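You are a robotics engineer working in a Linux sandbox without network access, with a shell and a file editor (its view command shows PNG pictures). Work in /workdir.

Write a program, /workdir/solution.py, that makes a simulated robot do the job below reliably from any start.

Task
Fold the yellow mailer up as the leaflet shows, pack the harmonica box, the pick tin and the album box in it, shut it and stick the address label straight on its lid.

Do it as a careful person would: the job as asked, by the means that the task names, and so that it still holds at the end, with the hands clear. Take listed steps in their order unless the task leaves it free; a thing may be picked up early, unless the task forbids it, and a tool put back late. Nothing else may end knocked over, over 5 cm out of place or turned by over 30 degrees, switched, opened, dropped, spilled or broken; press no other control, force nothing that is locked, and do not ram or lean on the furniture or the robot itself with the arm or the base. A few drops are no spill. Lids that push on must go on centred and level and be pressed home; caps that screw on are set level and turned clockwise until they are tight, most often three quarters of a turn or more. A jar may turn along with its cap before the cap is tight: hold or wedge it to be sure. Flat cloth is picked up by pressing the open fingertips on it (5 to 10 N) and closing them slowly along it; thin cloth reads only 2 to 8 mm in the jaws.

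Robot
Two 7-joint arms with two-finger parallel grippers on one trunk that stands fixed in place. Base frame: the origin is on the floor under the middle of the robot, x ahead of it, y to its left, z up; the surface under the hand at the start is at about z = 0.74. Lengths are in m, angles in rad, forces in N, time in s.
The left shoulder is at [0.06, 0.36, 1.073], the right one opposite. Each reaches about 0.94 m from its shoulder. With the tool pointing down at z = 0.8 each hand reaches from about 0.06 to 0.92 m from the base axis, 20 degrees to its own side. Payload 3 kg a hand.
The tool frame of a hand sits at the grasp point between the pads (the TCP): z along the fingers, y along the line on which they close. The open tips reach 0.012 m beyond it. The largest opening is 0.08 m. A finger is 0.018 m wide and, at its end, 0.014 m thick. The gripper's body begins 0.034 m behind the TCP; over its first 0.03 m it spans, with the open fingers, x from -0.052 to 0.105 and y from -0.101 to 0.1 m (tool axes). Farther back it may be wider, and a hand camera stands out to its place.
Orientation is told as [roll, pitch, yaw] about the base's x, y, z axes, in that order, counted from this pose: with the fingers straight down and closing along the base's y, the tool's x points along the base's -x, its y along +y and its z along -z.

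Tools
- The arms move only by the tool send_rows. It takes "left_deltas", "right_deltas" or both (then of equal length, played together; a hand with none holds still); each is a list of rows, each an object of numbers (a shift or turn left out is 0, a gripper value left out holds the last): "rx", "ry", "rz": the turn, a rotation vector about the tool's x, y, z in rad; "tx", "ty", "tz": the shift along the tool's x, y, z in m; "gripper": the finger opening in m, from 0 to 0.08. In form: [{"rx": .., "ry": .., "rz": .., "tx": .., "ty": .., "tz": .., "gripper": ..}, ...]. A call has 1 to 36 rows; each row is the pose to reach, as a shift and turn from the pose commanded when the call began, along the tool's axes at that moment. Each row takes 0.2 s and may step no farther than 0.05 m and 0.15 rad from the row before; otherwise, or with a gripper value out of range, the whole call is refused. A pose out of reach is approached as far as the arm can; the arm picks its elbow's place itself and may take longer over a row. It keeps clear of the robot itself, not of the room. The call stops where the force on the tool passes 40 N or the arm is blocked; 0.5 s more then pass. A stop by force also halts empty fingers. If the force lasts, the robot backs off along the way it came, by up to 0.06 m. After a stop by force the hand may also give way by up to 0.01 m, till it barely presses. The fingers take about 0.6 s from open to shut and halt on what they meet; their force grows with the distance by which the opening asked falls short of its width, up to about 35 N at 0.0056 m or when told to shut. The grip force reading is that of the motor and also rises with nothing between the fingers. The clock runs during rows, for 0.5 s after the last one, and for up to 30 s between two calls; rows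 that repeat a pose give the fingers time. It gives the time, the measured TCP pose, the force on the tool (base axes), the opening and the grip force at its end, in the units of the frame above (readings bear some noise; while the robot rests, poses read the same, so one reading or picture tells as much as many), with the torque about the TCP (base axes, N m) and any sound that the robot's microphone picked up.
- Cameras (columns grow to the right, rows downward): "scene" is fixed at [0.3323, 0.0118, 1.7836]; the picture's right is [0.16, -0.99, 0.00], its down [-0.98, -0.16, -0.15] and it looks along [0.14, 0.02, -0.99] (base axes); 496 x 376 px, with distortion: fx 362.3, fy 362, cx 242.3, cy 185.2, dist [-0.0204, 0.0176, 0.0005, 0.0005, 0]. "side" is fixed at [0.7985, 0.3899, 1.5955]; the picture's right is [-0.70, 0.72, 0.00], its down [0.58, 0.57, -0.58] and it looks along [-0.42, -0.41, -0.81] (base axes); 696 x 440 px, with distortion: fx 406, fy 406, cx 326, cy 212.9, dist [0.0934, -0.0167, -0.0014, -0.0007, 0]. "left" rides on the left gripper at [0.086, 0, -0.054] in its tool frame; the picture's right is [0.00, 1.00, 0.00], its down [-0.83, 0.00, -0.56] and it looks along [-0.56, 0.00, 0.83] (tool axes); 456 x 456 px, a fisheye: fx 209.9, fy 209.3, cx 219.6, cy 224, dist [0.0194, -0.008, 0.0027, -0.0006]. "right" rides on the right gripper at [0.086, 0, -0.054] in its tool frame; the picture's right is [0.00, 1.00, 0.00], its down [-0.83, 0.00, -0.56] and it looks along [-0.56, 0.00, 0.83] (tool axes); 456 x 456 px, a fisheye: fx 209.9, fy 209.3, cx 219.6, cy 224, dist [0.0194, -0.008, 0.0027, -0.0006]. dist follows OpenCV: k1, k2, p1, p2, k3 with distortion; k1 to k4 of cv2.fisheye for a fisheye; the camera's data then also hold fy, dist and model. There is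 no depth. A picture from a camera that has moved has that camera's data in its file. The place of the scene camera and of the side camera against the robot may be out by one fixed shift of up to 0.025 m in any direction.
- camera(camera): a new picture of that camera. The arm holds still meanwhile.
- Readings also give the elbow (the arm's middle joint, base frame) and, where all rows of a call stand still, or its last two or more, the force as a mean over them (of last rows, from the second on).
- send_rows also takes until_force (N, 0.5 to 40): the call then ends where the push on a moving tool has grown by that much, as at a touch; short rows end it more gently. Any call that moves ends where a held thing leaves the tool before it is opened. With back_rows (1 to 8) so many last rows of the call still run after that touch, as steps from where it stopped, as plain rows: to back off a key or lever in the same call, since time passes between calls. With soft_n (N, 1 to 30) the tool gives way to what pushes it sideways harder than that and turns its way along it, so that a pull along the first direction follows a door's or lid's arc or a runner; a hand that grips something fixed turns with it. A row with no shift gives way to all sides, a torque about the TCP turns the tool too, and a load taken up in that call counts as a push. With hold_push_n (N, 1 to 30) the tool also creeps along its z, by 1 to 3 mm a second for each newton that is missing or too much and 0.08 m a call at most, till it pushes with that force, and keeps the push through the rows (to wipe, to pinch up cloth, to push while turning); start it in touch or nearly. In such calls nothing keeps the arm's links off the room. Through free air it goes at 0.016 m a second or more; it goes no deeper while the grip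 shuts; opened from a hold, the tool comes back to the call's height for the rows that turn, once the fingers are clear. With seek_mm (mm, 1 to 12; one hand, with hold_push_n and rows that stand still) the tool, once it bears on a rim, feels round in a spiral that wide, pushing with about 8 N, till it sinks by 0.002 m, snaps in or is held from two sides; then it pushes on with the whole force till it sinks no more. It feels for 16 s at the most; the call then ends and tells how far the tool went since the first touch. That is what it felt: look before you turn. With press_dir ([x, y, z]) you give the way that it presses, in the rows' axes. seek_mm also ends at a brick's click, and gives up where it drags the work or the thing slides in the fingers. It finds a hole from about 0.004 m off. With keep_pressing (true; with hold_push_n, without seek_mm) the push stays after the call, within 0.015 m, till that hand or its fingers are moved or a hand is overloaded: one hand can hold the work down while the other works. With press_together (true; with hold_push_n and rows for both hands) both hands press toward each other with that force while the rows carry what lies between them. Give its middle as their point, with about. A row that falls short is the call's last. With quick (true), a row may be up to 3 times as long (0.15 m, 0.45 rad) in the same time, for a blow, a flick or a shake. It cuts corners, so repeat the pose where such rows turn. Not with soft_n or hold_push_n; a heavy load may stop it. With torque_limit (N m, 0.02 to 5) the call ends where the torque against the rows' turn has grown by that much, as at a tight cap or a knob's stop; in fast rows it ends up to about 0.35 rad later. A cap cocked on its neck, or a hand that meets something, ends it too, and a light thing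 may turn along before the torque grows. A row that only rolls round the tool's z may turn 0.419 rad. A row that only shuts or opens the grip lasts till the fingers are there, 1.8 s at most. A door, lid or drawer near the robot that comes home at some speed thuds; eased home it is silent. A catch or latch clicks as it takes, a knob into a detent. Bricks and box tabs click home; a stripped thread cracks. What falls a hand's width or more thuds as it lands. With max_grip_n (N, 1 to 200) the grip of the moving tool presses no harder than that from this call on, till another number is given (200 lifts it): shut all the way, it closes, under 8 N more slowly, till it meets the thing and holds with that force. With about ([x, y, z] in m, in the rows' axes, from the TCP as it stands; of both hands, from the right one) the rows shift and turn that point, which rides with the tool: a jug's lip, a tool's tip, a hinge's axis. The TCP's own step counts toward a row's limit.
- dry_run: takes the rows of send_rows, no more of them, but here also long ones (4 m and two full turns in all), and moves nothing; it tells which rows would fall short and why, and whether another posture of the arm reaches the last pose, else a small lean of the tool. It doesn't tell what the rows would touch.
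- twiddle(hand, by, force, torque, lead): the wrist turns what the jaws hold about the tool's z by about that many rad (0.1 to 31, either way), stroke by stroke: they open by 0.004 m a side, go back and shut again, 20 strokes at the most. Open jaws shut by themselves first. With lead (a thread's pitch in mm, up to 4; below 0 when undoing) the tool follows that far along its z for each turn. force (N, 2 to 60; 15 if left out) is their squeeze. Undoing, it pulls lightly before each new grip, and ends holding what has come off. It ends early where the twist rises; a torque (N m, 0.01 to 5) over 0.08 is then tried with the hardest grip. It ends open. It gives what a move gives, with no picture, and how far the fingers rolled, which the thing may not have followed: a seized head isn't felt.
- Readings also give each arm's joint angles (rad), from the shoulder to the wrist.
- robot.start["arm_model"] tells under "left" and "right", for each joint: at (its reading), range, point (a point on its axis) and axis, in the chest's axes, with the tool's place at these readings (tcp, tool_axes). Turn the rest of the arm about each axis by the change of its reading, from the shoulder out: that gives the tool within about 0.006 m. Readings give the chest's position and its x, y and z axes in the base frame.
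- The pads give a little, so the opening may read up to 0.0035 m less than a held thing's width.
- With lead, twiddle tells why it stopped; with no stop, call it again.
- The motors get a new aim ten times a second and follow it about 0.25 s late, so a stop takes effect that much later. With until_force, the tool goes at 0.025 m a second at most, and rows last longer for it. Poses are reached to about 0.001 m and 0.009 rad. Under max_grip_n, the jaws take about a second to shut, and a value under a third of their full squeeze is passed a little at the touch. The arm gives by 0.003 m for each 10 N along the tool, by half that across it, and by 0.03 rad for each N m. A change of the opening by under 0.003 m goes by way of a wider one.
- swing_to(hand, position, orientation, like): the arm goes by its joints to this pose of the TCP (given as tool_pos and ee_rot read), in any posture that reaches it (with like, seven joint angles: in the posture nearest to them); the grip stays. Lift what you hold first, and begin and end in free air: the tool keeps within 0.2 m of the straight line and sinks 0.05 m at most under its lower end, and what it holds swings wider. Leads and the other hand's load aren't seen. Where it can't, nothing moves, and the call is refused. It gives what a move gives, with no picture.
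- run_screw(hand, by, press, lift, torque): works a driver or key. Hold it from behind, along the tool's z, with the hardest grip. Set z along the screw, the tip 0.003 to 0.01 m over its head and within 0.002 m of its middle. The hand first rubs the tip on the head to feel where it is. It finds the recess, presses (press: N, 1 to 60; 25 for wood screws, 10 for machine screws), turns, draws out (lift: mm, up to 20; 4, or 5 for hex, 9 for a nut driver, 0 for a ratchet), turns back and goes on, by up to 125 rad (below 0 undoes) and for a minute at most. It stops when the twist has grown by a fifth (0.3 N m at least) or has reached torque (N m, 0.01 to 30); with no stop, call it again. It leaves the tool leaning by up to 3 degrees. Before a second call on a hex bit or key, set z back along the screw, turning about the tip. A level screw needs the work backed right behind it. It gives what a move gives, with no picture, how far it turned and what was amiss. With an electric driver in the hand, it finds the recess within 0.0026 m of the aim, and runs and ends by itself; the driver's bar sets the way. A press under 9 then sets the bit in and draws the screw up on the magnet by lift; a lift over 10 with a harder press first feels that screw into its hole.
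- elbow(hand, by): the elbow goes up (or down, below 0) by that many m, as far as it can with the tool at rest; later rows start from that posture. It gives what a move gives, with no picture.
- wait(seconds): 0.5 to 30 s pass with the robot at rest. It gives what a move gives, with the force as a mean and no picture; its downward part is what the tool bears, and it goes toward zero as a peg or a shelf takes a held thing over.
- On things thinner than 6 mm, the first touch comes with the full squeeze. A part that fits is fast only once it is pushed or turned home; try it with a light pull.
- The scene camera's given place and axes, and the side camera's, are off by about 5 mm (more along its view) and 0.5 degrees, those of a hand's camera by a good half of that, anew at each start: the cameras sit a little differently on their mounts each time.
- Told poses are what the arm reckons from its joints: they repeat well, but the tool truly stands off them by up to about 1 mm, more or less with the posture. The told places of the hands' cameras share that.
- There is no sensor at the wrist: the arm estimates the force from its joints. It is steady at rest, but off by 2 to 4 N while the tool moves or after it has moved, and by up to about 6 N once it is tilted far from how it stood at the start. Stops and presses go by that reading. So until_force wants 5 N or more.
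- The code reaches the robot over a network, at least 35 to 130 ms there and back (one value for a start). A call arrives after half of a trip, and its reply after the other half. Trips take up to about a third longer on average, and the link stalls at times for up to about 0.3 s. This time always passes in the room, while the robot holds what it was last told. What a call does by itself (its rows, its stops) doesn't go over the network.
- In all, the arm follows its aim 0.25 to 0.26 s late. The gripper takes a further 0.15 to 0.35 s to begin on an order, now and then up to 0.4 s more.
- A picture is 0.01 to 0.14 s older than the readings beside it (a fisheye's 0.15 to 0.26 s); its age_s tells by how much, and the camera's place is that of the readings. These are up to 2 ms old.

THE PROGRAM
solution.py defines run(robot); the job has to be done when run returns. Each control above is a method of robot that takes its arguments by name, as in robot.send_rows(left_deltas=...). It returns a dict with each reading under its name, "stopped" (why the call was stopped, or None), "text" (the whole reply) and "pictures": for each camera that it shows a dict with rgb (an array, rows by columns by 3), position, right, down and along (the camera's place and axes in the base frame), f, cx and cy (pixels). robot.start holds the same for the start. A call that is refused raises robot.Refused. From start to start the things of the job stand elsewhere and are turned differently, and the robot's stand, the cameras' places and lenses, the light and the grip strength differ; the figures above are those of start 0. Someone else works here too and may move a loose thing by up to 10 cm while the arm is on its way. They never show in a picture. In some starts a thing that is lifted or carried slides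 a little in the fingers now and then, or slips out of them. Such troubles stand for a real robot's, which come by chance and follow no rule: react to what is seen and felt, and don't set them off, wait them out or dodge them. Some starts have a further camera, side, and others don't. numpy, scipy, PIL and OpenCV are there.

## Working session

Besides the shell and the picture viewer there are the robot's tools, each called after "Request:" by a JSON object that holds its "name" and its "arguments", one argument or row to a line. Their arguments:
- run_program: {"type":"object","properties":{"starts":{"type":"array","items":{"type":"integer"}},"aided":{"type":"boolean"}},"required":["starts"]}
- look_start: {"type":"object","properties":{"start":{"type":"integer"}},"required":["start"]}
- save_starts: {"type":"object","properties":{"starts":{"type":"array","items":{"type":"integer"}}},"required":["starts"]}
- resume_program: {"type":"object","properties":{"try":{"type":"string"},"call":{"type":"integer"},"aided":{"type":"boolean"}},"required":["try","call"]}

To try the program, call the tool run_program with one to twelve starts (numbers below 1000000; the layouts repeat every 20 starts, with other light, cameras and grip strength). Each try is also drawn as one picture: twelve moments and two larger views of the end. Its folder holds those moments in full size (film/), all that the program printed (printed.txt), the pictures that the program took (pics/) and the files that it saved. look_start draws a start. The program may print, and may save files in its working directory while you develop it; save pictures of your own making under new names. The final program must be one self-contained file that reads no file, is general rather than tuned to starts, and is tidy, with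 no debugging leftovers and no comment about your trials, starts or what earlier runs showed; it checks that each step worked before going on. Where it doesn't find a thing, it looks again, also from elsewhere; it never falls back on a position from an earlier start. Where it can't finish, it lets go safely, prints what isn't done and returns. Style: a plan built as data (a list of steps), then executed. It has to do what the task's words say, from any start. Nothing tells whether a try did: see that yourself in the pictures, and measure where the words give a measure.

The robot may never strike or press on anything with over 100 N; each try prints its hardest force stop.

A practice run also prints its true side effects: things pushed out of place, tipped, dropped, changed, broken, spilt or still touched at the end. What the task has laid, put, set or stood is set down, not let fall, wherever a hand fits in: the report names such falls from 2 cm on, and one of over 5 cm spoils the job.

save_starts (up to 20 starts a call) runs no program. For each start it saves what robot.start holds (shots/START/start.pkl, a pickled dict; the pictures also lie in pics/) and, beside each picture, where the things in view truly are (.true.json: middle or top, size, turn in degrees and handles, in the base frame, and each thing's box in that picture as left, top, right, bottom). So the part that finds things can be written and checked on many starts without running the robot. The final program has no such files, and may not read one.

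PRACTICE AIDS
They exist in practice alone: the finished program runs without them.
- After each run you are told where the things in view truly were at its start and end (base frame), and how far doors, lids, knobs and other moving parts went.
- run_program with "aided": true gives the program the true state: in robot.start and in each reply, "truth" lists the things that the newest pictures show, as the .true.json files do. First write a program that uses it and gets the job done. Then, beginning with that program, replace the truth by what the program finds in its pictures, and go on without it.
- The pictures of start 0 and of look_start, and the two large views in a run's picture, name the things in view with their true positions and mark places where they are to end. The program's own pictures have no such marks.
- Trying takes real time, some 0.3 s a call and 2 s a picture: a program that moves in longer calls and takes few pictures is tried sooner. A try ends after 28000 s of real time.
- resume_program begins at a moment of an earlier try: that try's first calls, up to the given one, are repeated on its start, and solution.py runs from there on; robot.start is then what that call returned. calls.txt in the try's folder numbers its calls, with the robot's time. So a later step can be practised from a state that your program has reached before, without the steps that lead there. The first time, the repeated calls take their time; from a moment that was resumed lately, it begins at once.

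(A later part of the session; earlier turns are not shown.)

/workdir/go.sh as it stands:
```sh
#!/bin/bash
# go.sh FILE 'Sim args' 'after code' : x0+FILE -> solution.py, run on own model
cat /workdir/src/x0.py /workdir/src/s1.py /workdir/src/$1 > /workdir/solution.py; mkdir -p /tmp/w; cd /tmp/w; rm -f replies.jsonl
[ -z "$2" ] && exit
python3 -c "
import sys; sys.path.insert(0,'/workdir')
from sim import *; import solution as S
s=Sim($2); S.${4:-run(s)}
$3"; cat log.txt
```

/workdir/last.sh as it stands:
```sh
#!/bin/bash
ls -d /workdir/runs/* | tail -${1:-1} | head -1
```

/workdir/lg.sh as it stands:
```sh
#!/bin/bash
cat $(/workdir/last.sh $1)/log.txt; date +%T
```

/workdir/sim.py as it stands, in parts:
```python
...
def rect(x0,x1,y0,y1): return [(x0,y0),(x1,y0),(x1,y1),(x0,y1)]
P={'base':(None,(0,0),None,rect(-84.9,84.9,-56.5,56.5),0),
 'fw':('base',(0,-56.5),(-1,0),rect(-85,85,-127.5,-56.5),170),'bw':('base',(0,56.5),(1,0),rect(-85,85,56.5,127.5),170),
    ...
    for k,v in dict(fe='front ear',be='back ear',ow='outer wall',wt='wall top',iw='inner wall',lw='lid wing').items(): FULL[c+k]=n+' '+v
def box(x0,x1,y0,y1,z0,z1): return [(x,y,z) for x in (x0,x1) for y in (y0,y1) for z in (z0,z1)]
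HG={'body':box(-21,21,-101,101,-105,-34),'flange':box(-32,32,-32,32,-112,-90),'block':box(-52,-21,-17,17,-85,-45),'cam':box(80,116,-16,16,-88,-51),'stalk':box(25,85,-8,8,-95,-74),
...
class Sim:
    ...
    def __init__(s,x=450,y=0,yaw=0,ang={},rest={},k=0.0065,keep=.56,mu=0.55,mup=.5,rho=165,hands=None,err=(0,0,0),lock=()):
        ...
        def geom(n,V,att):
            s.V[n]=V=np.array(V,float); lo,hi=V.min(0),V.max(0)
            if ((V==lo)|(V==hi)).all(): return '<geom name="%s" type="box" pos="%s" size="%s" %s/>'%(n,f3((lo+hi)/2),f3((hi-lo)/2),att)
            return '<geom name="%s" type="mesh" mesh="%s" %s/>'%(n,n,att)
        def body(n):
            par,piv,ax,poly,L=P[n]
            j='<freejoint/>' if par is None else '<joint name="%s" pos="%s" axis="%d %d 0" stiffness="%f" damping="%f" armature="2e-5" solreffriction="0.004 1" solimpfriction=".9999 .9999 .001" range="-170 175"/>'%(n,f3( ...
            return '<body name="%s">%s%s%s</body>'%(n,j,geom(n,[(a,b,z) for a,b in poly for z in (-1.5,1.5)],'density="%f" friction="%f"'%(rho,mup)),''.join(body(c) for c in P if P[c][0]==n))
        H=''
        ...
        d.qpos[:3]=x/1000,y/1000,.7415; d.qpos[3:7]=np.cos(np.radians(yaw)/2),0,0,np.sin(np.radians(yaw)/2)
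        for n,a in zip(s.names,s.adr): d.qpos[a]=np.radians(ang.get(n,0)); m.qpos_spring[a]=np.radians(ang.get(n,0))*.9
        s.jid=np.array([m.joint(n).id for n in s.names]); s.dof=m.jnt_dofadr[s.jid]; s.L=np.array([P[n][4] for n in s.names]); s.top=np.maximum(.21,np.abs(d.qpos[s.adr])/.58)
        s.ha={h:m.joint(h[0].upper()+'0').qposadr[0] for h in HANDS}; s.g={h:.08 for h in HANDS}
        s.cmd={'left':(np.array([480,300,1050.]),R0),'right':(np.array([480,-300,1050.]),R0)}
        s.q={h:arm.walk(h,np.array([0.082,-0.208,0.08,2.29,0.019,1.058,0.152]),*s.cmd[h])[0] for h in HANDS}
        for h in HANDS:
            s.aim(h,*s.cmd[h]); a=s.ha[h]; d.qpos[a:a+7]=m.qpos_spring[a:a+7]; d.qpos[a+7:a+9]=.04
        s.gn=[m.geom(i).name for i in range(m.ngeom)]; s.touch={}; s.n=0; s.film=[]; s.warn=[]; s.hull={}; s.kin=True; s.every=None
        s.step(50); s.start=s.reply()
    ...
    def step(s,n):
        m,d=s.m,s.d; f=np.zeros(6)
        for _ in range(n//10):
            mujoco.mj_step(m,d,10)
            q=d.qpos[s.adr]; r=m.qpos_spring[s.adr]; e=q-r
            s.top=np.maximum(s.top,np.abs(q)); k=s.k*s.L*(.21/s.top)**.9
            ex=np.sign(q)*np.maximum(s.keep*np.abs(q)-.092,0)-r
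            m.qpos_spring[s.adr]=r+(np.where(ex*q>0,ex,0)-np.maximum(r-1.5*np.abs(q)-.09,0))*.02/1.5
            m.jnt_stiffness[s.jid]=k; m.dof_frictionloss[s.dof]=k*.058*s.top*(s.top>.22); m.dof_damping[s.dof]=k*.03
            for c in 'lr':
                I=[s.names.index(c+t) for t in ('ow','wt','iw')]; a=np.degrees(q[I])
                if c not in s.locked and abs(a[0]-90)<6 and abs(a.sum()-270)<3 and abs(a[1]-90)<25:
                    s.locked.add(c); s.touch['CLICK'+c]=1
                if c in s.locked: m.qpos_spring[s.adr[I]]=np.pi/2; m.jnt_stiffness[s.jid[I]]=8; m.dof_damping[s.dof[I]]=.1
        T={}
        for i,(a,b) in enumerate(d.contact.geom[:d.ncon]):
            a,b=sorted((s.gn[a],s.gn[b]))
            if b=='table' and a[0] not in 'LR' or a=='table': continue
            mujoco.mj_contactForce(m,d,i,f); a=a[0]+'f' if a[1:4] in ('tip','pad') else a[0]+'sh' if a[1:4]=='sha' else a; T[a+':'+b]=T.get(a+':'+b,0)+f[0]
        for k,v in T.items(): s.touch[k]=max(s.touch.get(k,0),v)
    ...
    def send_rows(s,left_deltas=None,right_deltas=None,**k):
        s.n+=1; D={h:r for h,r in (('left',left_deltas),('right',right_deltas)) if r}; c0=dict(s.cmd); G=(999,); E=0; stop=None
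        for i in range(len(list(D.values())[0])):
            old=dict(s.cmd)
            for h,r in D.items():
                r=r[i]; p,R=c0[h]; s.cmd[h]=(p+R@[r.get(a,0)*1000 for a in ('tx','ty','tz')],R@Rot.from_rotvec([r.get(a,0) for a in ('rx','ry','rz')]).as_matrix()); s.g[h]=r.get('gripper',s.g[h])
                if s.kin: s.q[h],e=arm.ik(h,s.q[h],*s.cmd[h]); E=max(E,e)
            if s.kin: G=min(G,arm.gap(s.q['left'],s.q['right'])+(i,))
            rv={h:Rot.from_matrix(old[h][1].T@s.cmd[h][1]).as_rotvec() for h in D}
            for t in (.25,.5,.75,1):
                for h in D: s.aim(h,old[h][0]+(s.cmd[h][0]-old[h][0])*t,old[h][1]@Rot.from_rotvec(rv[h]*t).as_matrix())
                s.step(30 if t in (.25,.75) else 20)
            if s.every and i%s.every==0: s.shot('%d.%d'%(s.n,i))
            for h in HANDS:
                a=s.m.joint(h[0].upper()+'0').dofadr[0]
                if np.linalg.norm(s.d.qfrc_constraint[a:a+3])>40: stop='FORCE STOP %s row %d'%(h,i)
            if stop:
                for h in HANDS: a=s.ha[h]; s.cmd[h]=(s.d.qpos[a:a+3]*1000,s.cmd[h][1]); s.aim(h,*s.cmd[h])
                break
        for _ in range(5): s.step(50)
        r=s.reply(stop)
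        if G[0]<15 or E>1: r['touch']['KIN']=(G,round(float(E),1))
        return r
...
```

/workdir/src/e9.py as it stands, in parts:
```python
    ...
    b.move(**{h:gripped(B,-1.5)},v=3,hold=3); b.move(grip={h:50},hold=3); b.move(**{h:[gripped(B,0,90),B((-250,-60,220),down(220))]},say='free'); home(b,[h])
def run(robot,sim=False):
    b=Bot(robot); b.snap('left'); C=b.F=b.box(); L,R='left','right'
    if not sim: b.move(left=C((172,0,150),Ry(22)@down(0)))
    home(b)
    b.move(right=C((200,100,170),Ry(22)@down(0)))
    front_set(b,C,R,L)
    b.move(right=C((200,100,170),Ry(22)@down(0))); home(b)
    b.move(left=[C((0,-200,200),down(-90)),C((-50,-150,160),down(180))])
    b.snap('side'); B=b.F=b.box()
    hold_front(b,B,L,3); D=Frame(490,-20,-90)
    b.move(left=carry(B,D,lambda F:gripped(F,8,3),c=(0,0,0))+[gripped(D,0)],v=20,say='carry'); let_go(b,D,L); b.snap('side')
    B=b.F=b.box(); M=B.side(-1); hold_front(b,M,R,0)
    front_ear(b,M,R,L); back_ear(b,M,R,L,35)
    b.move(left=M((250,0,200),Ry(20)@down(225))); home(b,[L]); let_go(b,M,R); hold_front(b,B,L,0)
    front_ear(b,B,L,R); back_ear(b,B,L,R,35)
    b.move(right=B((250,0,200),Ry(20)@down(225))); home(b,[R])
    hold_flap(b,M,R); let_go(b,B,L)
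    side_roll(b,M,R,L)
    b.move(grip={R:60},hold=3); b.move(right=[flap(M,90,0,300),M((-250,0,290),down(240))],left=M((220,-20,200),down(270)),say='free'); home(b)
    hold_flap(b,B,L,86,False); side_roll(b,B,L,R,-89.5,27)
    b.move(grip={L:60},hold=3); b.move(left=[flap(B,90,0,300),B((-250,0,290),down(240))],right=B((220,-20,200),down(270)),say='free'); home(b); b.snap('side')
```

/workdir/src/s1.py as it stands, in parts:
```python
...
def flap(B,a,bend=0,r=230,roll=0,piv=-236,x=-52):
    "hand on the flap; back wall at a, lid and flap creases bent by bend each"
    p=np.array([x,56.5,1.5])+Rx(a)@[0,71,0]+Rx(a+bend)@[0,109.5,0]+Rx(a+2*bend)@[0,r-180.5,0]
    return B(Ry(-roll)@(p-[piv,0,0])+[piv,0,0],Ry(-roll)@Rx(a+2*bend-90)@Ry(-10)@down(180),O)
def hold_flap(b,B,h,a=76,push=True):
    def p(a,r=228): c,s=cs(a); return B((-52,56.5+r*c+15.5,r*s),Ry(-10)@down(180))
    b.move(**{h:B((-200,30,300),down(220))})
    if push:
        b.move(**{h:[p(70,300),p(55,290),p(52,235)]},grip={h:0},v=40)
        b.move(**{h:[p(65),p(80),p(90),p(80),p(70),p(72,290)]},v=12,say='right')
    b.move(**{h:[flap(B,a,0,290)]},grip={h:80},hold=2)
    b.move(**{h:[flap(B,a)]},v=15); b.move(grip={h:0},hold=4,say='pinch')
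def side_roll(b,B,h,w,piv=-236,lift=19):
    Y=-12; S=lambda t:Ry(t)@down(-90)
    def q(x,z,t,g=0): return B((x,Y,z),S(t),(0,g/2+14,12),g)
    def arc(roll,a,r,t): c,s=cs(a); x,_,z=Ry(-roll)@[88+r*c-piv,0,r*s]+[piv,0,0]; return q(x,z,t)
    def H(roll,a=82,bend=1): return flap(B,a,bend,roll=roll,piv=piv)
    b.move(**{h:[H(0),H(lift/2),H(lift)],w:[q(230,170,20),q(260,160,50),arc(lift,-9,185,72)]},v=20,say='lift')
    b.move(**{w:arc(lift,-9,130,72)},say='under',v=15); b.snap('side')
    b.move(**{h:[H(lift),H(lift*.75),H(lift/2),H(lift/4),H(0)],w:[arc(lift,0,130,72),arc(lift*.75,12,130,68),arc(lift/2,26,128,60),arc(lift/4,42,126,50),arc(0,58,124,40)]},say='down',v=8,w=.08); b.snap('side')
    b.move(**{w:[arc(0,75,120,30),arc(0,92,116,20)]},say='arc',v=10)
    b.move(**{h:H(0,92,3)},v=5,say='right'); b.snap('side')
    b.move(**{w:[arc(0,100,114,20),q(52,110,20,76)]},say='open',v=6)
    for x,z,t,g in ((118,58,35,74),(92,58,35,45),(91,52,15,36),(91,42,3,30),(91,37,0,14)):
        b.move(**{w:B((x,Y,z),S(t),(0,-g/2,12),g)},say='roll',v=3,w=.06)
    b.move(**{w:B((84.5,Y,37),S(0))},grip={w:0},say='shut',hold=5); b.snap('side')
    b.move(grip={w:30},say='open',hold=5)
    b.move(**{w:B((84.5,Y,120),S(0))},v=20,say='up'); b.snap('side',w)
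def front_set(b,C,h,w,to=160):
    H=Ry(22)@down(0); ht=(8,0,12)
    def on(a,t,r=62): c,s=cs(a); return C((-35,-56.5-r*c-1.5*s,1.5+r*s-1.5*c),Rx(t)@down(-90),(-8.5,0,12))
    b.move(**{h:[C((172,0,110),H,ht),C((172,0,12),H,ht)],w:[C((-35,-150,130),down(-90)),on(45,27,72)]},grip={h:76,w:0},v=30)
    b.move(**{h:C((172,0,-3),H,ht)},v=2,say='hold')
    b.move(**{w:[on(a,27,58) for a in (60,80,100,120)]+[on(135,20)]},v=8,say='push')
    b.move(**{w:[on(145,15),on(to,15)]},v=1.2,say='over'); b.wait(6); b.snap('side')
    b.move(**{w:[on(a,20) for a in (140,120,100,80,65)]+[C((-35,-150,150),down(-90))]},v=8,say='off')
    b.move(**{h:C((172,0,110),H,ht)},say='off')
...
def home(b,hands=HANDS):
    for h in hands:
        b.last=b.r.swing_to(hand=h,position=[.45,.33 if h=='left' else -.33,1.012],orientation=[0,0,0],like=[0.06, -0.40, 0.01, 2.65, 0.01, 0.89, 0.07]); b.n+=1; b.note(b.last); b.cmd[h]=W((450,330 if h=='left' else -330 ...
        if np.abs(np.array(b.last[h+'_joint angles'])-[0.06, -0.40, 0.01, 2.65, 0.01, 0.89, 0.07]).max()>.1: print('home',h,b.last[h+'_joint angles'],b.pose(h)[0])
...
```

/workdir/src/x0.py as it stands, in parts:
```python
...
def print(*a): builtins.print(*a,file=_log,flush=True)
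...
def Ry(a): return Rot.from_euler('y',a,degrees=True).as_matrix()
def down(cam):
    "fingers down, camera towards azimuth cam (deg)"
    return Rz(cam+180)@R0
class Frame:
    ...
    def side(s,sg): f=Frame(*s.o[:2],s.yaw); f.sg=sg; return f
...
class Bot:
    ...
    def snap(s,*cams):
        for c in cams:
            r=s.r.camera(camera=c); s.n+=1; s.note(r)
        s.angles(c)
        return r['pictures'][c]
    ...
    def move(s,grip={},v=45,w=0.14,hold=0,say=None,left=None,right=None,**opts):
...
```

```bash
cd /workdir && python3 - <<'E'
s=open('src/s1.py').read()
s=s.replace("H(0,92,3)","H(0,92,2)").replace("    b.move(grip={w:30},say='open',hold=5)\n","    b.move(grip={w:30},say='open',hold=5); b.move(**{h:H(0,87,0)},v=5,say='back')\n")
open('src/s1.py','w').write(s)
E
./go.sh e9.py
```

```text
(no output)
```

Request:
{"name": "resume_program", "arguments": {
  "try": "019_start0",
  "call": 48,
  "aided": true
}}

```text
start 0: the program ran to its end; ended at 449 s after 125 calls; force stops 2, the hardest at 40 N; side effects: none; picture: runs/021_start0/film.png
truly, at the start (base frame, m): yellow mailer middle [0.486, 0.079, 0.742], turned 138.0 degrees; harmonica box middle [0.305, -0.247, 0.75], turned 3.0 degrees; yellow mailer inside top [0.483, 0.076, 0.743], turned 138.0 degrees; pick tin middle [0.629, -0.18, 0.748], turned 91.0 degrees; album box middle [0.439, -0.325, 0.748], turned 93.0 degrees; address label middle [0.527, 0.345, 0.815], turned -90.0 degrees; yellow mailer right front ear middle [0.465, 0.22, 0.742], turned to -0.0 degrees (shut 90.0, open 0.0); yellow mailer front wall middle [0.548, 0.147, 0.742], turned to -0.0 degrees (shut 90.0, open 0.0); yellow mailer right outer wall middle [0.394, 0.162, 0.742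], turned to 0.0 degrees (shut 90.0, open 0.0); label feeder middle [0.566, 0.345, 0.777], turned -90.0 degrees; yellow mailer right wall top middle [0.365, 0.188, 0.742], turned to -0.0 degrees (shut 90.0, open 0.0); yellow mailer right inner wall middle [0.337, 0.214, 0.742], turned to -0.0 degrees (shut 90.0, open 0.0); yellow mailer right back ear middle [0.344, 0.086, 0.742], turned to -0.0 degrees (shut 90.0, open 0.0); yellow mailer left front ear middle [0.628, 0.072, 0.742], turned to -0.0 degrees (shut 90.0, open 0.0); yellow mailer back wall middle [0.424, 0.011, 0.742], turned to -0.0 degrees (shut 90.0, open 0.0); yellow mailer left outer wall middle [0.578, -0.004, 0.742], turned to 0.0 degrees (shut 90.0, open 0.0)
truly, at the end (base frame, m): yellow mailer middle [0.487, -0.02, 0.741], turned -90.0 degrees; harmonica box middle [0.63, -0.28, 0.75], turned 90.0 degrees; yellow mailer inside top [0.491, -0.02, 0.743], turned -90.0 degrees; pick tin middle [0.629, -0.18, 0.748], turned 91.0 degrees; album box middle [0.71, -0.27, 0.748], turned 90.0 degrees; address label middle [0.491, 0.325, 0.781], turned -89.0 degrees; label feeder middle [0.566, 0.345, 0.777], turned -90.0 degrees; yellow mailer right lid wing middle [0.553, -0.124, 0.867], turned to -0.3 degrees (shut 90.0, open 0.0); yellow mailer right wall top middle [0.488, -0.153, 0.8], turned to 55.5 degrees (shut 90.0, open 0.0); yellow mailer right inner wall middle [0.488, -0.122, 0.821], turned to 42.0 degrees (shut 90.0, open 0.0); yellow mailer left inner wall middle [0.487, 0.179, 0.762], turned to 0.8 degrees (shut 90.0, open 0.0); yellow mailer left lid wing middle [0.552, 0.083, 0.867], turned to 0.1 degrees (shut 90.0, open 0.0); folded blue t-shirt middle [0.4, 0.51, 0.771], turned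 -89.0 degrees; yellow mailer right outer wall middle [0.488, -0.131, 0.769], turned to 50.9 degrees (shut 90.0, open 0.0); yellow mailer left wall top middle [0.487, 0.141, 0.754], turned to 0.7 degrees (shut 90.0, open 0.0); folded blue t-shirt middle [0.41, 0.514, 0.75], turned -91.0 degrees
truly, parts that move: yellow mailer right front ear turns from 90 (shut) to 0 (open) degrees: -0 at the start, -53.4 to 159.7 on the way, 89.1 at the end; yellow mailer front wall turns from 90 (shut) to 0 (open) degrees: -0 at the start, -0 to 155.1 on the way, 90.6 at the end; yellow mailer right outer wall turns from 90 (shut) to 0 (open) degrees: 0 at the start, -1.5 to 90.4 on the way, 50.9 at the end; yellow mailer right wall top turns from 90 (shut) to 0 (open) degrees: -0 at the start, -0.7 to 97.6 on the way, 55.5 at the end; yellow mailer right inner wall turns from 90 (shut) to 0 (open) degrees: -0 at the start, -0 to 74.8 on the way, 42 at the end; yellow mailer right back ear turns from 90 (shut) to 0 (open) degrees: -0 at the start, -27.8 to 146.3 on the way, 85.2 at the end; yellow mailer left front ear turns from 90 (shut) to 0 (open) degrees: -0 at the start, -53.4 to 158.3 on the way, 91 at the end; yellow mailer back wall turns from 90 (shut) to 0 (open) degrees: -0 at the start, -0 to 148.2 on the way, 86.7 at the end
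```

```bash
cd /workdir && ./lg.sh | cut -c1-200
```

```text
  # 1 bw=85 fw=65 rbe=-11 box=(449,-7,0)/-179/0
7 hold r e(0,-1,6) F(4,-3,15) lbe=-11
8 push fw=133 box=(450,-10,0)/180/0
9 over l e(0,-3,9) F(4,-11,22) fw=149 lfe=-27 rfe=-27 box=(450,-11,0)/180/0
  # 11 fw=155 lfe=-53 rfe=-53
12 off fw=92 lfe=-26 rfe=-26
20 pinch lg3 bw=82 fw=87
21 carry bw=80 fw=89 box=(490,-21,0)/-90/0
24 free fw=91
28 pinch rg3 fw=90
30 ear bw=79 lfe=158 box=(489,-20,0)/-90/0
33 off bw=77 lfe=93 box=(490,-21,0)/-90/0
34 in l e(-5,1,7) F(-2,1,-1)
   >> ['stopped in row 17 (left hand): the force on the tool passed its limit at 40 N (the readings are from after the stop); the commanded pose is now the measured one']
35 a bw=82 lbe=95 lfe=94 box=(490,-22,0)/-91/0
36 ear bw=66 lbe=144 lfe=93 box=(491,-21,0)/-91/0
39 off lbe=84 box=(490,-21,0)/-90/0
44 free bw=69 fw=91
47 pinch lg3 fw=90 box=(490,-20,0)/-90/0
49 ear rfe=160
52 off bw=71 rfe=93
54 a bw=83 rbe=94 rfe=95 box=(491,-19,0)/-89/0
55 ear bw=67 rbe=146 rfe=93 box=(491,-20,0)/-89/0
  # 57 box=(491,-19,0)/-90/0
58 off rbe=85 box=(490,-20,0)/-90/0
63 right bw=84
66 pinch rg3 bw=76
69 free fw=91
71 lift l e(-3,0,13) F(0,2,0) r e(-17,0,-7) F(1,1,0) bw=79 box=(498,-29,56)/-90/16
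   >> ['stopped in row 15 (left hand): the force on the tool passed its limit at 40 N (the readings are from after the stop); the commanded pose is now the measured one']
72 under l e(-2,0,1) F(-3,1,2) liw=3 low=5 lwt=3 tf=-2 box=(501,-43,46)/-89/13
74 down r e(-1,1,2) F(2,3,6) liw=1 low=1 lwt=1 tf=1 box=(491,-23,2)/-90/1
76 arc bw=83
77 right bw=92 l=2 box=(490,-20,0)/-90/0
  # 78 box=(490,-20,0)/-90/1
79 open box=(490,-20,0)/-90/0
81 roll box=(490,-19,0)/-90/0
84 roll l e(-1,0,2) F(-1,0,1)
85 shut lg3 lfe=91 l=3 box=(491,-20,0)/-89/0
87 open l e(-1,0,2) F(-1,0,0) box=(490,-19,0)/-90/0
88 back r e(-2,-1,0) F(-2,0,4) bw=87 low=0 l=1 tf=-1 box=(490,-18,0)/-90/0
93 free bw=86
99 pinch lg3 riw=1 rwt=1 box=(490,-19,0)/-90/0
100 lift bw=81 tf=2 box=(488,-8,40)/-90/27
101 under box=(488,-7,40)/-90/27
103 down riw=6 row=51 rwt=7 box=(489,-16,0)/-90/0
105 arc rbe=89 riw=5 row=88 rwt=5 box=(488,-18,0)/-90/0
106 right l=2 tf=3 box=(487,-18,0)/-90/0
108 open l=3 rbe=90 riw=12 row=90 rwt=31 box=(487,-17,0)/-90/0
109 roll rwt=37 box=(487,-18,0)/-90/0
110 roll bw=90 riw=11 rwt=61
111 roll rfe=92 riw=19 row=88 rwt=97 box=(487,-19,0)/-90/0
112 roll rfe=90 riw=48 box=(487,-20,0)/-90/0
113 roll r e(-3,0,4) F(-7,3,6) riw=67 row=89 box=(488,-20,0)/-90/0
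114 shut r e(-4,1,4) F(-8,2,6) rg18 rwt=95
116 open r e(-4,1,5) F(-1,1,1) riw=75 rwt=81 box=(488,-19,0)/-90/0
117 back bw=87 l=-1 riw=73 tf=1 box=(488,-20,0)/-89/0
118 up l=0 rbe=85 riw=42 row=51 rwt=56 box=(487,-19,0)/-90/0
122 free box=(487,-20,0)/-90/0
16:23:15
```

```bash
cd /workdir
python3 - <<'E'
s=open('sim.py').read()
s=s.replace("rect(-84.9,84.9,-56.5,56.5),0)","rect(-79,79,-56.5,56.5),0)")
s=s.replace("def box(x0,x1,y0,y1,z0,z1)","""EXTRA={'base':[rect(s*79,s*84.9,*y) for s in (1,-1) for y in ((-56.5,-41),(-18,18),(41,56.5))]}
for c,s in (('r',1),('l',-1)): EXTRA[c+'iw']=[rect(s*235.5,s*238.5,t*21,t*39) for t in (1,-1)]
def box(x0,x1,y0,y1,z0,z1)""")
s=s.replace("""geom(n,[(a,b,z) for a,b in poly for z in (-1.5,1.5)],'density="%f" friction="%f"'%(rho,mup))""","""''.join(geom(n+'#'*i,[(a,b,z) for a,b in pl for z in (-1.5,1.5)],'density="%f" friction="%f"'%(rho,mup)) for i,pl in enumerate([poly]+EXTRA.get(n,[])))""")
s=s.replace("s.gn=[m.geom(i).name for","s.gn=[m.geom(i).name.rstrip('#') for")
s=s.replace("abs(a[1]-90)<25","abs(a[1]-90)<8")
open('sim.py','w').write(s)
s=open('src/s1.py').read()
a=s.index("    b.move(**{h:H(0,92,2)}"); b=s.index('def front_set')
s=s[:a]+'''    roll_over(b,B,h,w)
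def roll_over(b,B,h,w,lean=77):
    Y=-12; S=lambda t:Ry(t)@down(-90)
    def q(x,z,t,g=0): return B((x,Y,z),S(t),(0,g/2+14,12),g)
    b.move(**{h:flap(B,lean,0)},v=5,say='lean')
    b.move(**{w:[q(68,112,20),q(52,110,20,76)]},say='open',v=6)
    for x,z,t,g in ((118,58,35,74),(92,58,35,45),(91,52,15,36),(91,42,3,30),(90,37,0,14)):
        b.move(**{w:B((x,Y,z),S(t),(0,-g/2,12),g)},say='roll',v=3,w=.06)
    b.move(**{w:B((84.5,Y,37),S(0))},grip={w:8},say='shut',hold=15); b.snap('side')
    b.move(**{h:flap(B,91,2)},v=5,say='right')
    for z in (30,27,24,21): b.move(**{w:B((84.5,Y,z),S(0))},v=1,say='press',hold=2)
    b.move(grip={w:30},say='open',hold=5); b.move(**{h:flap(B,87,0)},v=5,say='back')
    b.move(**{w:B((84.5,Y,120),S(0))},v=20,say='up'); b.snap('side',w)
'''+s[b:]
open('src/s1.py','w').write(s)
open('src/e10.py','w').write('''def run(robot,sim=False):
    b=Bot(robot); b.snap('side'); B=b.F=b.box(); L,R='left','right'
    if sim: home(b); hold_flap(b,B,L,80,False); side_roll(b,B,L,R)
    else: B=b.F=Frame(488,-19,-90); roll_over(b,B,L,R)
''')
E
time ./go.sh e10.py "490,-20,-90,ang=dict(fw=95,bw=88,rfe=95,rbe=88)" "" "run(s,1)" | cut -c1-200
```

```text
  # 1 bw=79 fw=90 rbe=83 rfe=90 box=(489,-20,0)/-90/0
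7 pinch lg2
8 lift bw=82 low=1 box=(496,-4,70)/-90/18
9 under box=(497,-1,68)/-90/17
11 down l e(-2,0,3) F(-5,1,9) bw=85 low=0 rbe=84 riw=6 row=50 rwt=6 tf=1 box=(488,-12,5)/-90/3 {Rsh:riw 0.6}
13 arc bw=82 rbe=89 riw=4 row=87 rwt=4 box=(488,-14,1)/-90/1 {Rsh:riw 1.3}
14 lean bw=77 box=(488,-15,1)/-90/1
15 open rbe=91 riw=10 row=90 rwt=31 box=(488,-14,1)/-91/1
16 roll rwt=38
17 roll rbe=95 riw=9 rwt=61 box=(487,-14,1)/-91/1
18 roll r e(0,0,3) F(0,0,8) l=-1 rbe=96 riw=50 rwt=70 {rbe:rwt 19.6, Rf:riw 7.4, rbe:riw 11.3}
19 roll r e(-1,0,2) F(-2,0,6) rbe=89 riw=85 row=88 rwt=66 box=(487,-15,1)/-90/1 {rbe:rwt 33.4, rbe:riw 28.3, Rf:riw 7.9}
20 roll r e(-1,0,2) F(-3,1,6) l=-2 riw=107 rwt=65 box=(487,-19,0)/-90/0 {rbe:rwt 54.1, rbe:riw 33.1, Rf:riw 6.2}
21 shut bw=79 l=-4 riw=118 row=90 rwt=62 box=(488,-19,0)/-90/0 {rfe:riw 11.9, rbe:rwt 66.7, rbe:riw 36.4, Rf:row 7.3, Rf:riw 8.8}
23 right bw=80 l=16 rwt=63 tf=-2 box=(486,-19,1)/-90/1 {rfe:riw 8.8, rbe:rwt 50.2, rbe:riw 24.0, Rf:row 7.9, Rf:riw 7.2}
24 press r e(0,0,4) F(0,0,11) bw=88 l=6 riw=112 rwt=68 tf=1 box=(487,-19,0)/-90/0 {rbe:rwt 27.0, rbe:riw 12.0, Rf:row 6.8, Rf:riw 6.9}
25 press r e(0,0,4) F(0,0,11)  {Rf:row 6.6, Rf:riw 6.7, Rbody:rwt 2.4}
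26 press r e(0,0,5) F(0,0,16) riw=103 rwt=78 {Rf:row 8.0, Rbody:rwt 11.9, Rf:riw 6.4}
27 press r e(0,0,7) F(-1,0,21) riw=90 rwt=91 box=(487,-20,0)/-90/0 {Rf:row 8.3, Rbody:rwt 21.7, Rf:riw 10.8, CLICKr 1.0}
28 open r e(0,0,7) F(0,0,21)  {Rbody:rwt 21.0}
29 back bw=85 l=2 tf=0 {Rbody:rwt 21.0}
30 up box=(487,-19,0)/-90/0 {Rbody:rwt 6.7}
real	0m10.121s
user	0m9.933s
sys	0m0.140s
```

```bash
cd /workdir && python3 - <<'E'
s=open('src/s1.py').read()
s=s.replace("lean=77","lean=75").replace("""    b.move(**{h:flap(B,91,2)},v=5,say='right')
""","""    b.move(**{w:B((74,Y,37),S(0),g=34)},v=5,say='ease',hold=2)
    b.move(**{h:flap(B,91,2)},v=5,say='right')
    b.move(**{w:B((84.5,Y,37),S(0),g=8)},v=3,say='shut',hold=5)
""").replace("(30,27,24,21)","(30,27,24,21,19)").replace("(91,52,15,36),(91,42,3,30),(90,37,0,14)","(91,50,15,36),(91,39,3,30),(90,39,0,14)")
open('src/s1.py','w').write(s)
E
time ./go.sh e10.py "490,-20,-90,ang=dict(fw=95,bw=88,rfe=95,rbe=88)" "" "run(s,1)" | cut -c1-200 | tail -n +8
```

```text
15 open rbe=92 riw=10 row=90 rwt=31 box=(487,-14,1)/-91/1
16 roll rwt=38
17 roll rbe=96 riw=9 rwt=60
18 roll r e(0,0,3) F(1,0,10) l=-1 riw=60 rwt=65 {rbe:rwt 17.0, Rf:riw 9.1, rbe:riw 24.7}
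19 roll r e(-1,0,2) F(-2,0,7) rbe=89 riw=94 row=88 rwt=60 box=(487,-14,1)/-90/1 {rbe:rwt 43.4, rbe:riw 34.8, Rf:riw 8.7}
20 roll l=-3 riw=113 rwt=58 box=(487,-19,0)/-90/0 {rbe:rwt 62.8, rbe:riw 42.1, Rf:riw 7.5, Rf:row 6.1}
21 shut bw=77 rbe=90 riw=121 row=90 rwt=59 box=(488,-19,0)/-90/0 {rfe:riw 17.3, rbe:rwt 85.5, rbe:riw 47.7, Rf:row 8.4, Rf:riw 11.0}
23 ease l=-2 riw=97 row=88 rwt=51 tf=0 box=(490,-19,0)/-90/0 {rbe:rwt 64.8, rbe:riw 31.3}
24 right bw=91 l=2 row=87 tf=2
25 shut riw=122 row=90 rwt=58 {rlw:rwt 15.3, Rf:row 5.2, rfe:riw 6.1, rbe:riw 7.8}
26 press r e(0,0,3) F(-1,0,9) riw=118 rwt=62 {Rf:row 5.4, Rf:riw 6.0}
27 press r e(0,0,4) F(-1,0,12) riw=116 rwt=65 {Rf:row 5.7, Rf:riw 6.1, Rbody:rwt 9.2}
28 press r e(0,0,6) F(0,0,18) riw=106 rwt=74 {Rf:row 7.6, Rbody:rwt 14.6, Rf:riw 6.0}
29 press r e(0,0,8) F(0,0,25) riw=102 rwt=79 {bw:rwt 23.1, Rf:row 7.7, Rbody:rwt 24.2, Rf:riw 7.1}
30 press r e(0,0,10) F(0,0,30) riw=101 rwt=80 {bw:rwt 40.2, Rf:row 7.9, Rbody:rwt 30.3, Rf:riw 7.9}
31 open r e(0,0,10) F(0,0,30) riw=99 {bw:rwt 39.2, Rbody:rwt 30.5}
32 back l=-6 {bw:rwt 37.8, Rbody:rwt 30.5}
33 up l=-1 riw=104 rwt=75 tf=0 box=(492,-19,3)/-90/3 {bw:rwt 30.9, Rbody:rwt 18.2}
real	0m11.295s
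user	0m11.059s
sys	0m0.126s
```

Request:
{"name": "resume_program", "arguments": {
  "try": "021_start0",
  "call": 153,
  "aided": true
}}

```text
start 0: the program ran to its end; ended at 458 s after 23 calls; force stops 2, the hardest at 40 N; side effects: order box flap is still touched; picture: runs/022_start0/film.png
truly, at the start (base frame, m): yellow mailer middle [0.486, 0.079, 0.742], turned 138.0 degrees; harmonica box middle [0.305, -0.247, 0.75], turned 3.0 degrees; yellow mailer inside top [0.483, 0.076, 0.743], turned 138.0 degrees; pick tin middle [0.629, -0.18, 0.748], turned 91.0 degrees; album box middle [0.439, -0.325, 0.748], turned 93.0 degrees; address label middle [0.527, 0.345, 0.815], turned -90.0 degrees; yellow mailer right front ear middle [0.465, 0.22, 0.742], turned to -0.0 degrees (shut 90.0, open 0.0); yellow mailer front wall middle [0.548, 0.147, 0.742], turned to -0.0 degrees (shut 90.0, open 0.0); yellow mailer right outer wall middle [0.394, 0.162, 0.742], turned to 0.0 degrees (shut 90.0, open 0.0); label feeder middle [0.566, 0.345, 0.777], turned -90.0 degrees; yellow mailer right wall top middle [0.365, 0.188, 0.742], turned to -0.0 degrees (shut 90.0, open 0.0); yellow mailer right inner wall middle [0.337, 0.214, 0.742], turned to -0.0 degrees (shut 90.0, open 0.0); yellow mailer right back ear middle [0.344, 0.086, 0.742], turned to -0.0 degrees (shut 90.0, open 0.0); yellow mailer left front ear middle [0.628, 0.072, 0.742], turned to -0.0 degrees (shut 90.0, open 0.0); yellow mailer back wall middle [0.424, 0.011, 0.742], turned to -0.0 degrees (shut 90.0, open 0.0); yellow mailer left outer wall middle [0.578, -0.004, 0.742], turned to 0.0 degrees (shut 90.0, open 0.0)
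truly, at the end (base frame, m): yellow mailer middle [0.485, -0.019, 0.742], turned -90.0 degrees; harmonica box middle [0.63, -0.28, 0.75], turned 90.0 degrees; yellow mailer inside top [0.489, -0.019, 0.743], turned -90.0 degrees; pick tin middle [0.629, -0.18, 0.748], turned 91.0 degrees; album box middle [0.71, -0.27, 0.748], turned 90.0 degrees; address label middle [0.491, 0.325, 0.781], turned -89.0 degrees; yellow mailer tuck flap middle [0.555, -0.018, 0.954], turned to 0.7 degrees (shut 90.0, open 0.0); yellow mailer right inner wall middle [0.486, -0.12, 0.819], turned to 70.8 degrees (shut 90.0, open 0.0); yellow mailer right lid wing middle [0.551, -0.121, 0.868], turned to 0.1 degrees (shut 90.0, open 0.0); yellow mailer right wall top middle [0.486, -0.151, 0.802], turned to 33.7 degrees (shut 90.0, open 0.0); yellow mailer right front ear middle [0.455, -0.104, 0.776], turned to 89.1 degrees (shut 90.0, open 0.0); yellow mailer right back ear middle [0.52, -0.106, 0.778], turned to 85.2 degrees (shut 90.0, open 0.0); yellow mailer right outer wall middle [0.486, -0.129, 0.771], turned to 51.5 degrees (shut 90.0, open 0.0); yellow mailer lid middle [0.551, -0.018, 0.868], turned to 1.1 degrees (shut 90.0, open 0.0); yellow mailer left lid wing middle [0.55, 0.085, 0.867], turned to 0.1 degrees (shut 90.0, open 0.0); yellow mailer front wall middle [0.429, -0.019, 0.777], turned to 90.6 degrees (shut 90.0, open 0.0)
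truly, parts that move: yellow mailer right front ear turns from 90 (shut) to 0 (open) degrees: -0 at the start, -53.4 to 159.7 on the way, 89.1 at the end; yellow mailer front wall turns from 90 (shut) to 0 (open) degrees: -0 at the start, -0 to 155.1 on the way, 90.6 at the end; yellow mailer right outer wall turns from 90 (shut) to 0 (open) degrees: 0 at the start, 0 to 90.4 on the way, 51.5 at the end; yellow mailer right wall top turns from 90 (shut) to 0 (open) degrees: -0 at the start, -0.7 to 63.8 on the way, 33.7 at the end; yellow mailer right inner wall turns from 90 (shut) to 0 (open) degrees: -0 at the start, -0 to 120.5 on the way, 70.8 at the end; yellow mailer right back ear turns from 90 (shut) to 0 (open) degrees: -0 at the start, -11.2 to 146.3 on the way, 85.2 at the end; yellow mailer left front ear turns from 90 (shut) to 0 (open) degrees: -0 at the start, -53.4 to 158.3 on the way, 91 at the end; yellow mailer back wall turns from 90 (shut) to 0 (open) degrees: -0 at the start, -0 to 92.4 on the way, 86.8 at the end
```

```bash
cd /workdir && ./lg.sh | cut -c1-200
```

```text
  # 1 fw=91 rbe=89 rfe=93 riw=5 row=88 rwt=5 tf=1 box=(488,-18,0)/-90/0
2 lean box=(488,-16,0)/-90/0
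3 open rbe=92 riw=13 row=90 rwt=30 box=(486,-14,0)/-90/0
4 roll rwt=37 box=(485,-14,0)/-91/0
5 roll rbe=96 rwt=60 box=(486,-14,0)/-91/0
6 roll bw=75 rbe=89 riw=65 row=88 box=(486,-17,0)/-90/0
7 roll r e(-1,1,3) F(-2,0,7) riw=96 row=89 rwt=51 box=(488,-18,0)/-90/0
8 roll r e(-1,1,2) F(-2,2,4) riw=116 row=90 rwt=47 box=(488,-20,0)/-89/0
9 shut r e(-2,1,4) F(-4,2,7) rg18 bw=76 l=-2 rfe=92 rwt=48 box=(487,-20,0)/-89/0
11 ease riw=104 rwt=44 box=(489,-19,0)/-89/0
12 right bw=90 l=3 rfe=89 riw=100 row=88 rwt=49 box=(488,-18,0)/-90/0
13 shut rbe=90 riw=120 row=90 rwt=59 box=(489,-17,0)/-90/0
14 press r e(-1,1,6) F(3,-2,16) riw=119 rwt=60
15 press r e(-1,1,8) F(4,-2,19)
16 press r e(-1,2,8) F(4,-2,19)
17 press r e(-1,2,10) F(5,-3,25) riw=118 rwt=62
18 press r e(-1,2,12) F(5,-4,30) riw=116 rwt=64
19 open r e(-1,3,12) F(-1,1,1) riw=106 row=89 rwt=60
20 back bw=87 l=1 rwt=58 tf=0 box=(489,-18,0)/-90/0
21 up rbe=85 riw=71 row=52 rwt=34 tf=1 box=(485,-19,0)/-90/0
16:44:47
```

```bash
cd /workdir && cat > src/e8.py <<'E'
def run(robot):
    b=Bot(robot); b.snap('side'); B=b.F=Frame(488,-19,-90); h,w='left','right'; S=lambda t:Ry(t)@down(-90); Y=-12
    b.cmd[h]=flap(B,91,2); b.cmd[w]=B((84.5,Y,37),S(0))
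    print(b.last['right_gripper_width'],b.last['right_grip_force'])
    b.move(**{h:flap(B,88.5,1),w:B((83,Y,37),S(0))},v=5,say='wall',grip={w:14},hold=3)
    b.move(**{w:B((83,Y,31),S(0))},v=1,say='touch')
    b.move(grip={w:9.5},hold=5,say='loose'); print(b.last['right_gripper_width'],b.last['right_grip_force'])
    for z in (27,24,21,19,17.5):
        b.move(**{w:B((83,Y,z),S(0))},v=.7,say='down%d'%z,hold=10)
    b.move(**{w:b.cmd[w]},hold=25,say='wait')
    if b.A['rwt']<84:
        b.move(**{w:B((83,Y,30),S(0))},v=2,say='up')
        b.move(grip={w:0},hold=6,say='shut')
        for t in (-3,-6,-9): b.move(**{w:B((83,Y,36),S(t),(0,0,3))},w=.01,say='rock',hold=10)
        b.move(**{w:B((83,Y,33),S(0))},grip={w:20},say='back')
    b.move(grip={w:30},hold=4,say='open')
    b.move(**{w:B((84.5,Y,110),S(0))},v=10,say='up'); b.snap('side','right')
E
./go.sh e8.py
```

```text
(no output)
```

Request:
{"name": "resume_program", "arguments": {
  "try": "022_start0",
  "call": 166,
  "aided": true
}}

```text
start 0: the program ran to its end; ended at 495 s after 20 calls; force stops 0; side effects: order box flap is still touched; picture: runs/023_start0/film.png
truly, at the start (base frame, m): yellow mailer middle [0.486, 0.079, 0.742], turned 138.0 degrees; harmonica box middle [0.305, -0.247, 0.75], turned 3.0 degrees; yellow mailer inside top [0.483, 0.076, 0.743], turned 138.0 degrees; pick tin middle [0.629, -0.18, 0.748], turned 91.0 degrees; album box middle [0.439, -0.325, 0.748], turned 93.0 degrees; address label middle [0.527, 0.345, 0.815], turned -90.0 degrees; yellow mailer right front ear middle [0.465, 0.22, 0.742], turned to -0.0 degrees (shut 90.0, open 0.0); yellow mailer front wall middle [0.548, 0.147, 0.742], turned to -0.0 degrees (shut 90.0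, open 0.0); yellow mailer right outer wall middle [0.394, 0.162, 0.742], turned to 0.0 degrees (shut 90.0, open 0.0); label feeder middle [0.566, 0.345, 0.777], turned -90.0 degrees; yellow mailer right wall top middle [0.365, 0.188, 0.742], turned to -0.0 degrees (shut 90.0, open 0.0); yellow mailer right inner wall middle [0.337, 0.214, 0.742], turned to -0.0 degrees (shut 90.0, open 0.0); yellow mailer right back ear middle [0.344, 0.086, 0.742], turned to -0.0 degrees (shut 90.0, open 0.0); yellow mailer left front ear middle [0.628, 0.072, 0.742], turned to -0.0 degrees (shut 90.0, open 0.0); yellow mailer back wall middle [0.424, 0.011, 0.742], turned to -0.0 degrees (shut 90.0, open 0.0); yellow mailer left outer wall middle [0.578, -0.004, 0.742], turned to 0.0 degrees (shut 90.0, open 0.0)
truly, at the end (base frame, m): yellow mailer middle [0.489, -0.018, 0.742], turned -90.0 degrees; harmonica box middle [0.63, -0.28, 0.75], turned 90.0 degrees; yellow mailer inside top [0.493, -0.018, 0.743], turned -90.0 degrees; pick tin middle [0.629, -0.18, 0.748], turned 91.0 degrees; album box middle [0.71, -0.27, 0.748], turned 90.0 degrees; address label middle [0.491, 0.325, 0.781], turned -89.0 degrees; yellow mailer right wall top middle [0.49, -0.103, 0.814], turned to 72.3 degrees (shut 90.0, open 0.0); yellow mailer tuck flap middle [0.547, -0.017, 0.954], turned to 1.2 degrees (shut 90.0, open 0.0); yellow mailer right lid wing middle [0.548, -0.121, 0.867], turned to 0.3 degrees (shut 90.0, open 0.0); yellow mailer right inner wall middle [0.49, -0.099, 0.78], turned to 106.8 degrees (shut 90.0, open 0.0); yellow mailer right outer wall middle [0.49, -0.106, 0.777], turned to 89.8 degrees (shut 90.0, open 0.0); yellow mailer right front ear middle [0.459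, -0.103, 0.775], turned to 89.5 degrees (shut 90.0, open 0.0); yellow mailer right back ear middle [0.522, -0.103, 0.776], turned to 89.5 degrees (shut 90.0, open 0.0); yellow mailer lid middle [0.547, -0.017, 0.867], turned to 0.9 degrees (shut 90.0, open 0.0); yellow mailer left lid wing middle [0.547, 0.086, 0.867], turned to 0.1 degrees (shut 90.0, open 0.0); yellow mailer front wall middle [0.433, -0.018, 0.777], turned to 90.6 degrees (shut 90.0, open 0.0)
truly, parts that move: yellow mailer right front ear turns from 90 (shut) to 0 (open) degrees: -0 at the start, -0 to 92.8 on the way, 89.5 at the end; yellow mailer front wall turns from 90 (shut) to 0 (open) degrees: -0 at the start, -0 to 90.7 on the way, 90.6 at the end; yellow mailer right outer wall turns from 90 (shut) to 0 (open) degrees: 0 at the start, 0 to 90.4 on the way, 89.8 at the end; yellow mailer right wall top turns from 90 (shut) to 0 (open) degrees: -0 at the start, -0 to 75.4 on the way, 72.3 at the end; yellow mailer right inner wall turns from 90 (shut) to 0 (open) degrees: -0 at the start, -0 to 120.5 on the way, 106.8 at the end; yellow mailer right back ear turns from 90 (shut) to 0 (open) degrees: -0 at the start, -0 to 96.3 on the way, 89.5 at the end; yellow mailer left front ear turns from 90 (shut) to 0 (open) degrees: -0 at the start, -0 to -0 on the way, -0 at the end; yellow mailer back wall turns from 90 (shut) to 0 (open) degrees: -0 at the start, -0 to 90.8 on the way, 88.9 at the end
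```

```bash
cd /workdir && ./lg.sh | cut -c1-200
```

```text
  # 1 bw=91 fw=91 l=3 rbe=90 rfe=90 riw=120 row=90 rwt=59 tf=2 box=(489,-17,0)/-90/0
0.0088 17.8
2 wall bw=89 l=0 riw=115 rwt=58 box=(488,-18,0)/-90/0
3 touch riw=116 box=(489,-18,0)/-90/0
4 loose riw=119 rwt=60 box=(489,-17,0)/-90/0
0.0097 2.0
5 down27 r e(0,1,4) F(1,0,9) riw=116 rwt=63
6 down24 r e(0,1,6) F(2,-2,14) riw=109 rwt=69 box=(490,-17,0)/-90/0
7 down21 r e(0,1,9) F(3,-4,22)
8 down19 r e(0,1,11) F(4,-6,27)
9 down17 r e(0,2,12) F(5,-8,33)
10 wait r e(0,2,12) F(4,-7,32)
12 shut rg9 riw=111 box=(489,-17,0)/-90/0
13 rock r e(0,0,3) F(3,-1,8) riw=110 rwt=70
14 rock r e(0,0,3) F(4,-1,9) riw=107 rwt=73
15 rock r e(0,0,3) F(2,-1,9) riw=105 rwt=75
16 back riw=106 rwt=73 box=(489,-18,0)/-90/0
16:51:09
```

```bash
cd /workdir
python3 - <<'E'
s=open('src/s1.py').read()
a=s.index("    b.move(**{h:flap(B,91,2)},v=5,say='right')"); b=s.index("    b.move(grip={w:30},say='open',hold=5); b.move(**{h:flap(B,87")
s=s[:a]+'''    b.move(**{h:flap(B,89,1.3)},v=5,say='right')
    b.move(**{w:B((84,Y,33),S(0),g=12)},v=3,say='near')
    b.move(grip={w:0},say='shut',hold=8,max_grip_n=7); print(b.last[w+'_gripper_width'],b.last[w+'_grip_force'])
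    for z in (27,24,21,19): b.move(**{w:B((84,Y,z),S(0))},v=1,say='press',hold=5)
    b.move(**{w:B((84,Y,31),S(0))},grip={w:22},say='open',hold=5,max_grip_n=200)
    b.move(**{w:B((84,Y,19),S(0))},v=1,say='press',hold=8); b.move(**{w:B((84,Y,33),S(0))},v=3,say='ease')
'''+s[b:]
s=s.replace("lean=75","lean=78")
open('src/s1.py','w').write(s)
s=open('sim.py').read()
s=s.replace("G=(999,); E=0; stop=None\n","G=(999,); E=0; stop=None\n        for h in D:\n            if 'max_grip_n' in k: i=2*HANDS.index(h); s.m.actuator_forcerange[i:i+2,0]=-min(35,k['max_grip_n'])\n")
open('sim.py','w').write(s)
open('src/e8.py','w').write('''def run(robot):
    b=Bot(robot); b.snap('side'); B=b.F=Frame(488,-19,-90); L,R='left','right'; S=down(-90); Y=-12
    b.cmd[L]=flap(B,88.5,1)
    b.move(right=B((83,Y,33),S),v=15,grip={R:24})
    for z in (27,24,21,19): b.move(right=B((83,Y,z),S),v=1,say='press',hold=5)
    b.move(right=[B((83,Y,33),S),B((84,Y,120),S),B((220,-20,200),down(270))],v=20,say='up'); home(b,[R])
    B=Frame(490,-130,-90); b.move(left=flap(B,88,0),v=10,say='carry')
    b.move(grip={L:60},hold=3); b.move(left=[flap(B,90,0,300),B((-250,0,290),down(240))],say='free'); home(b,[L]); b.snap('side')
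    B=b.F=b.box(); M=B.side(-1)
    hold_flap(b,M,R,86,False); side_roll(b,M,R,L,-89.5,27)
    b.move(grip={R:60},hold=3); b.move(right=[flap(M,90,0,300),M((-250,0,290),down(240))],left=M((220,-20,200),down(270)),say='free'); home(b); b.snap('side','scene')
''')
E
./go.sh e8.py
```

```text
(no output)
```

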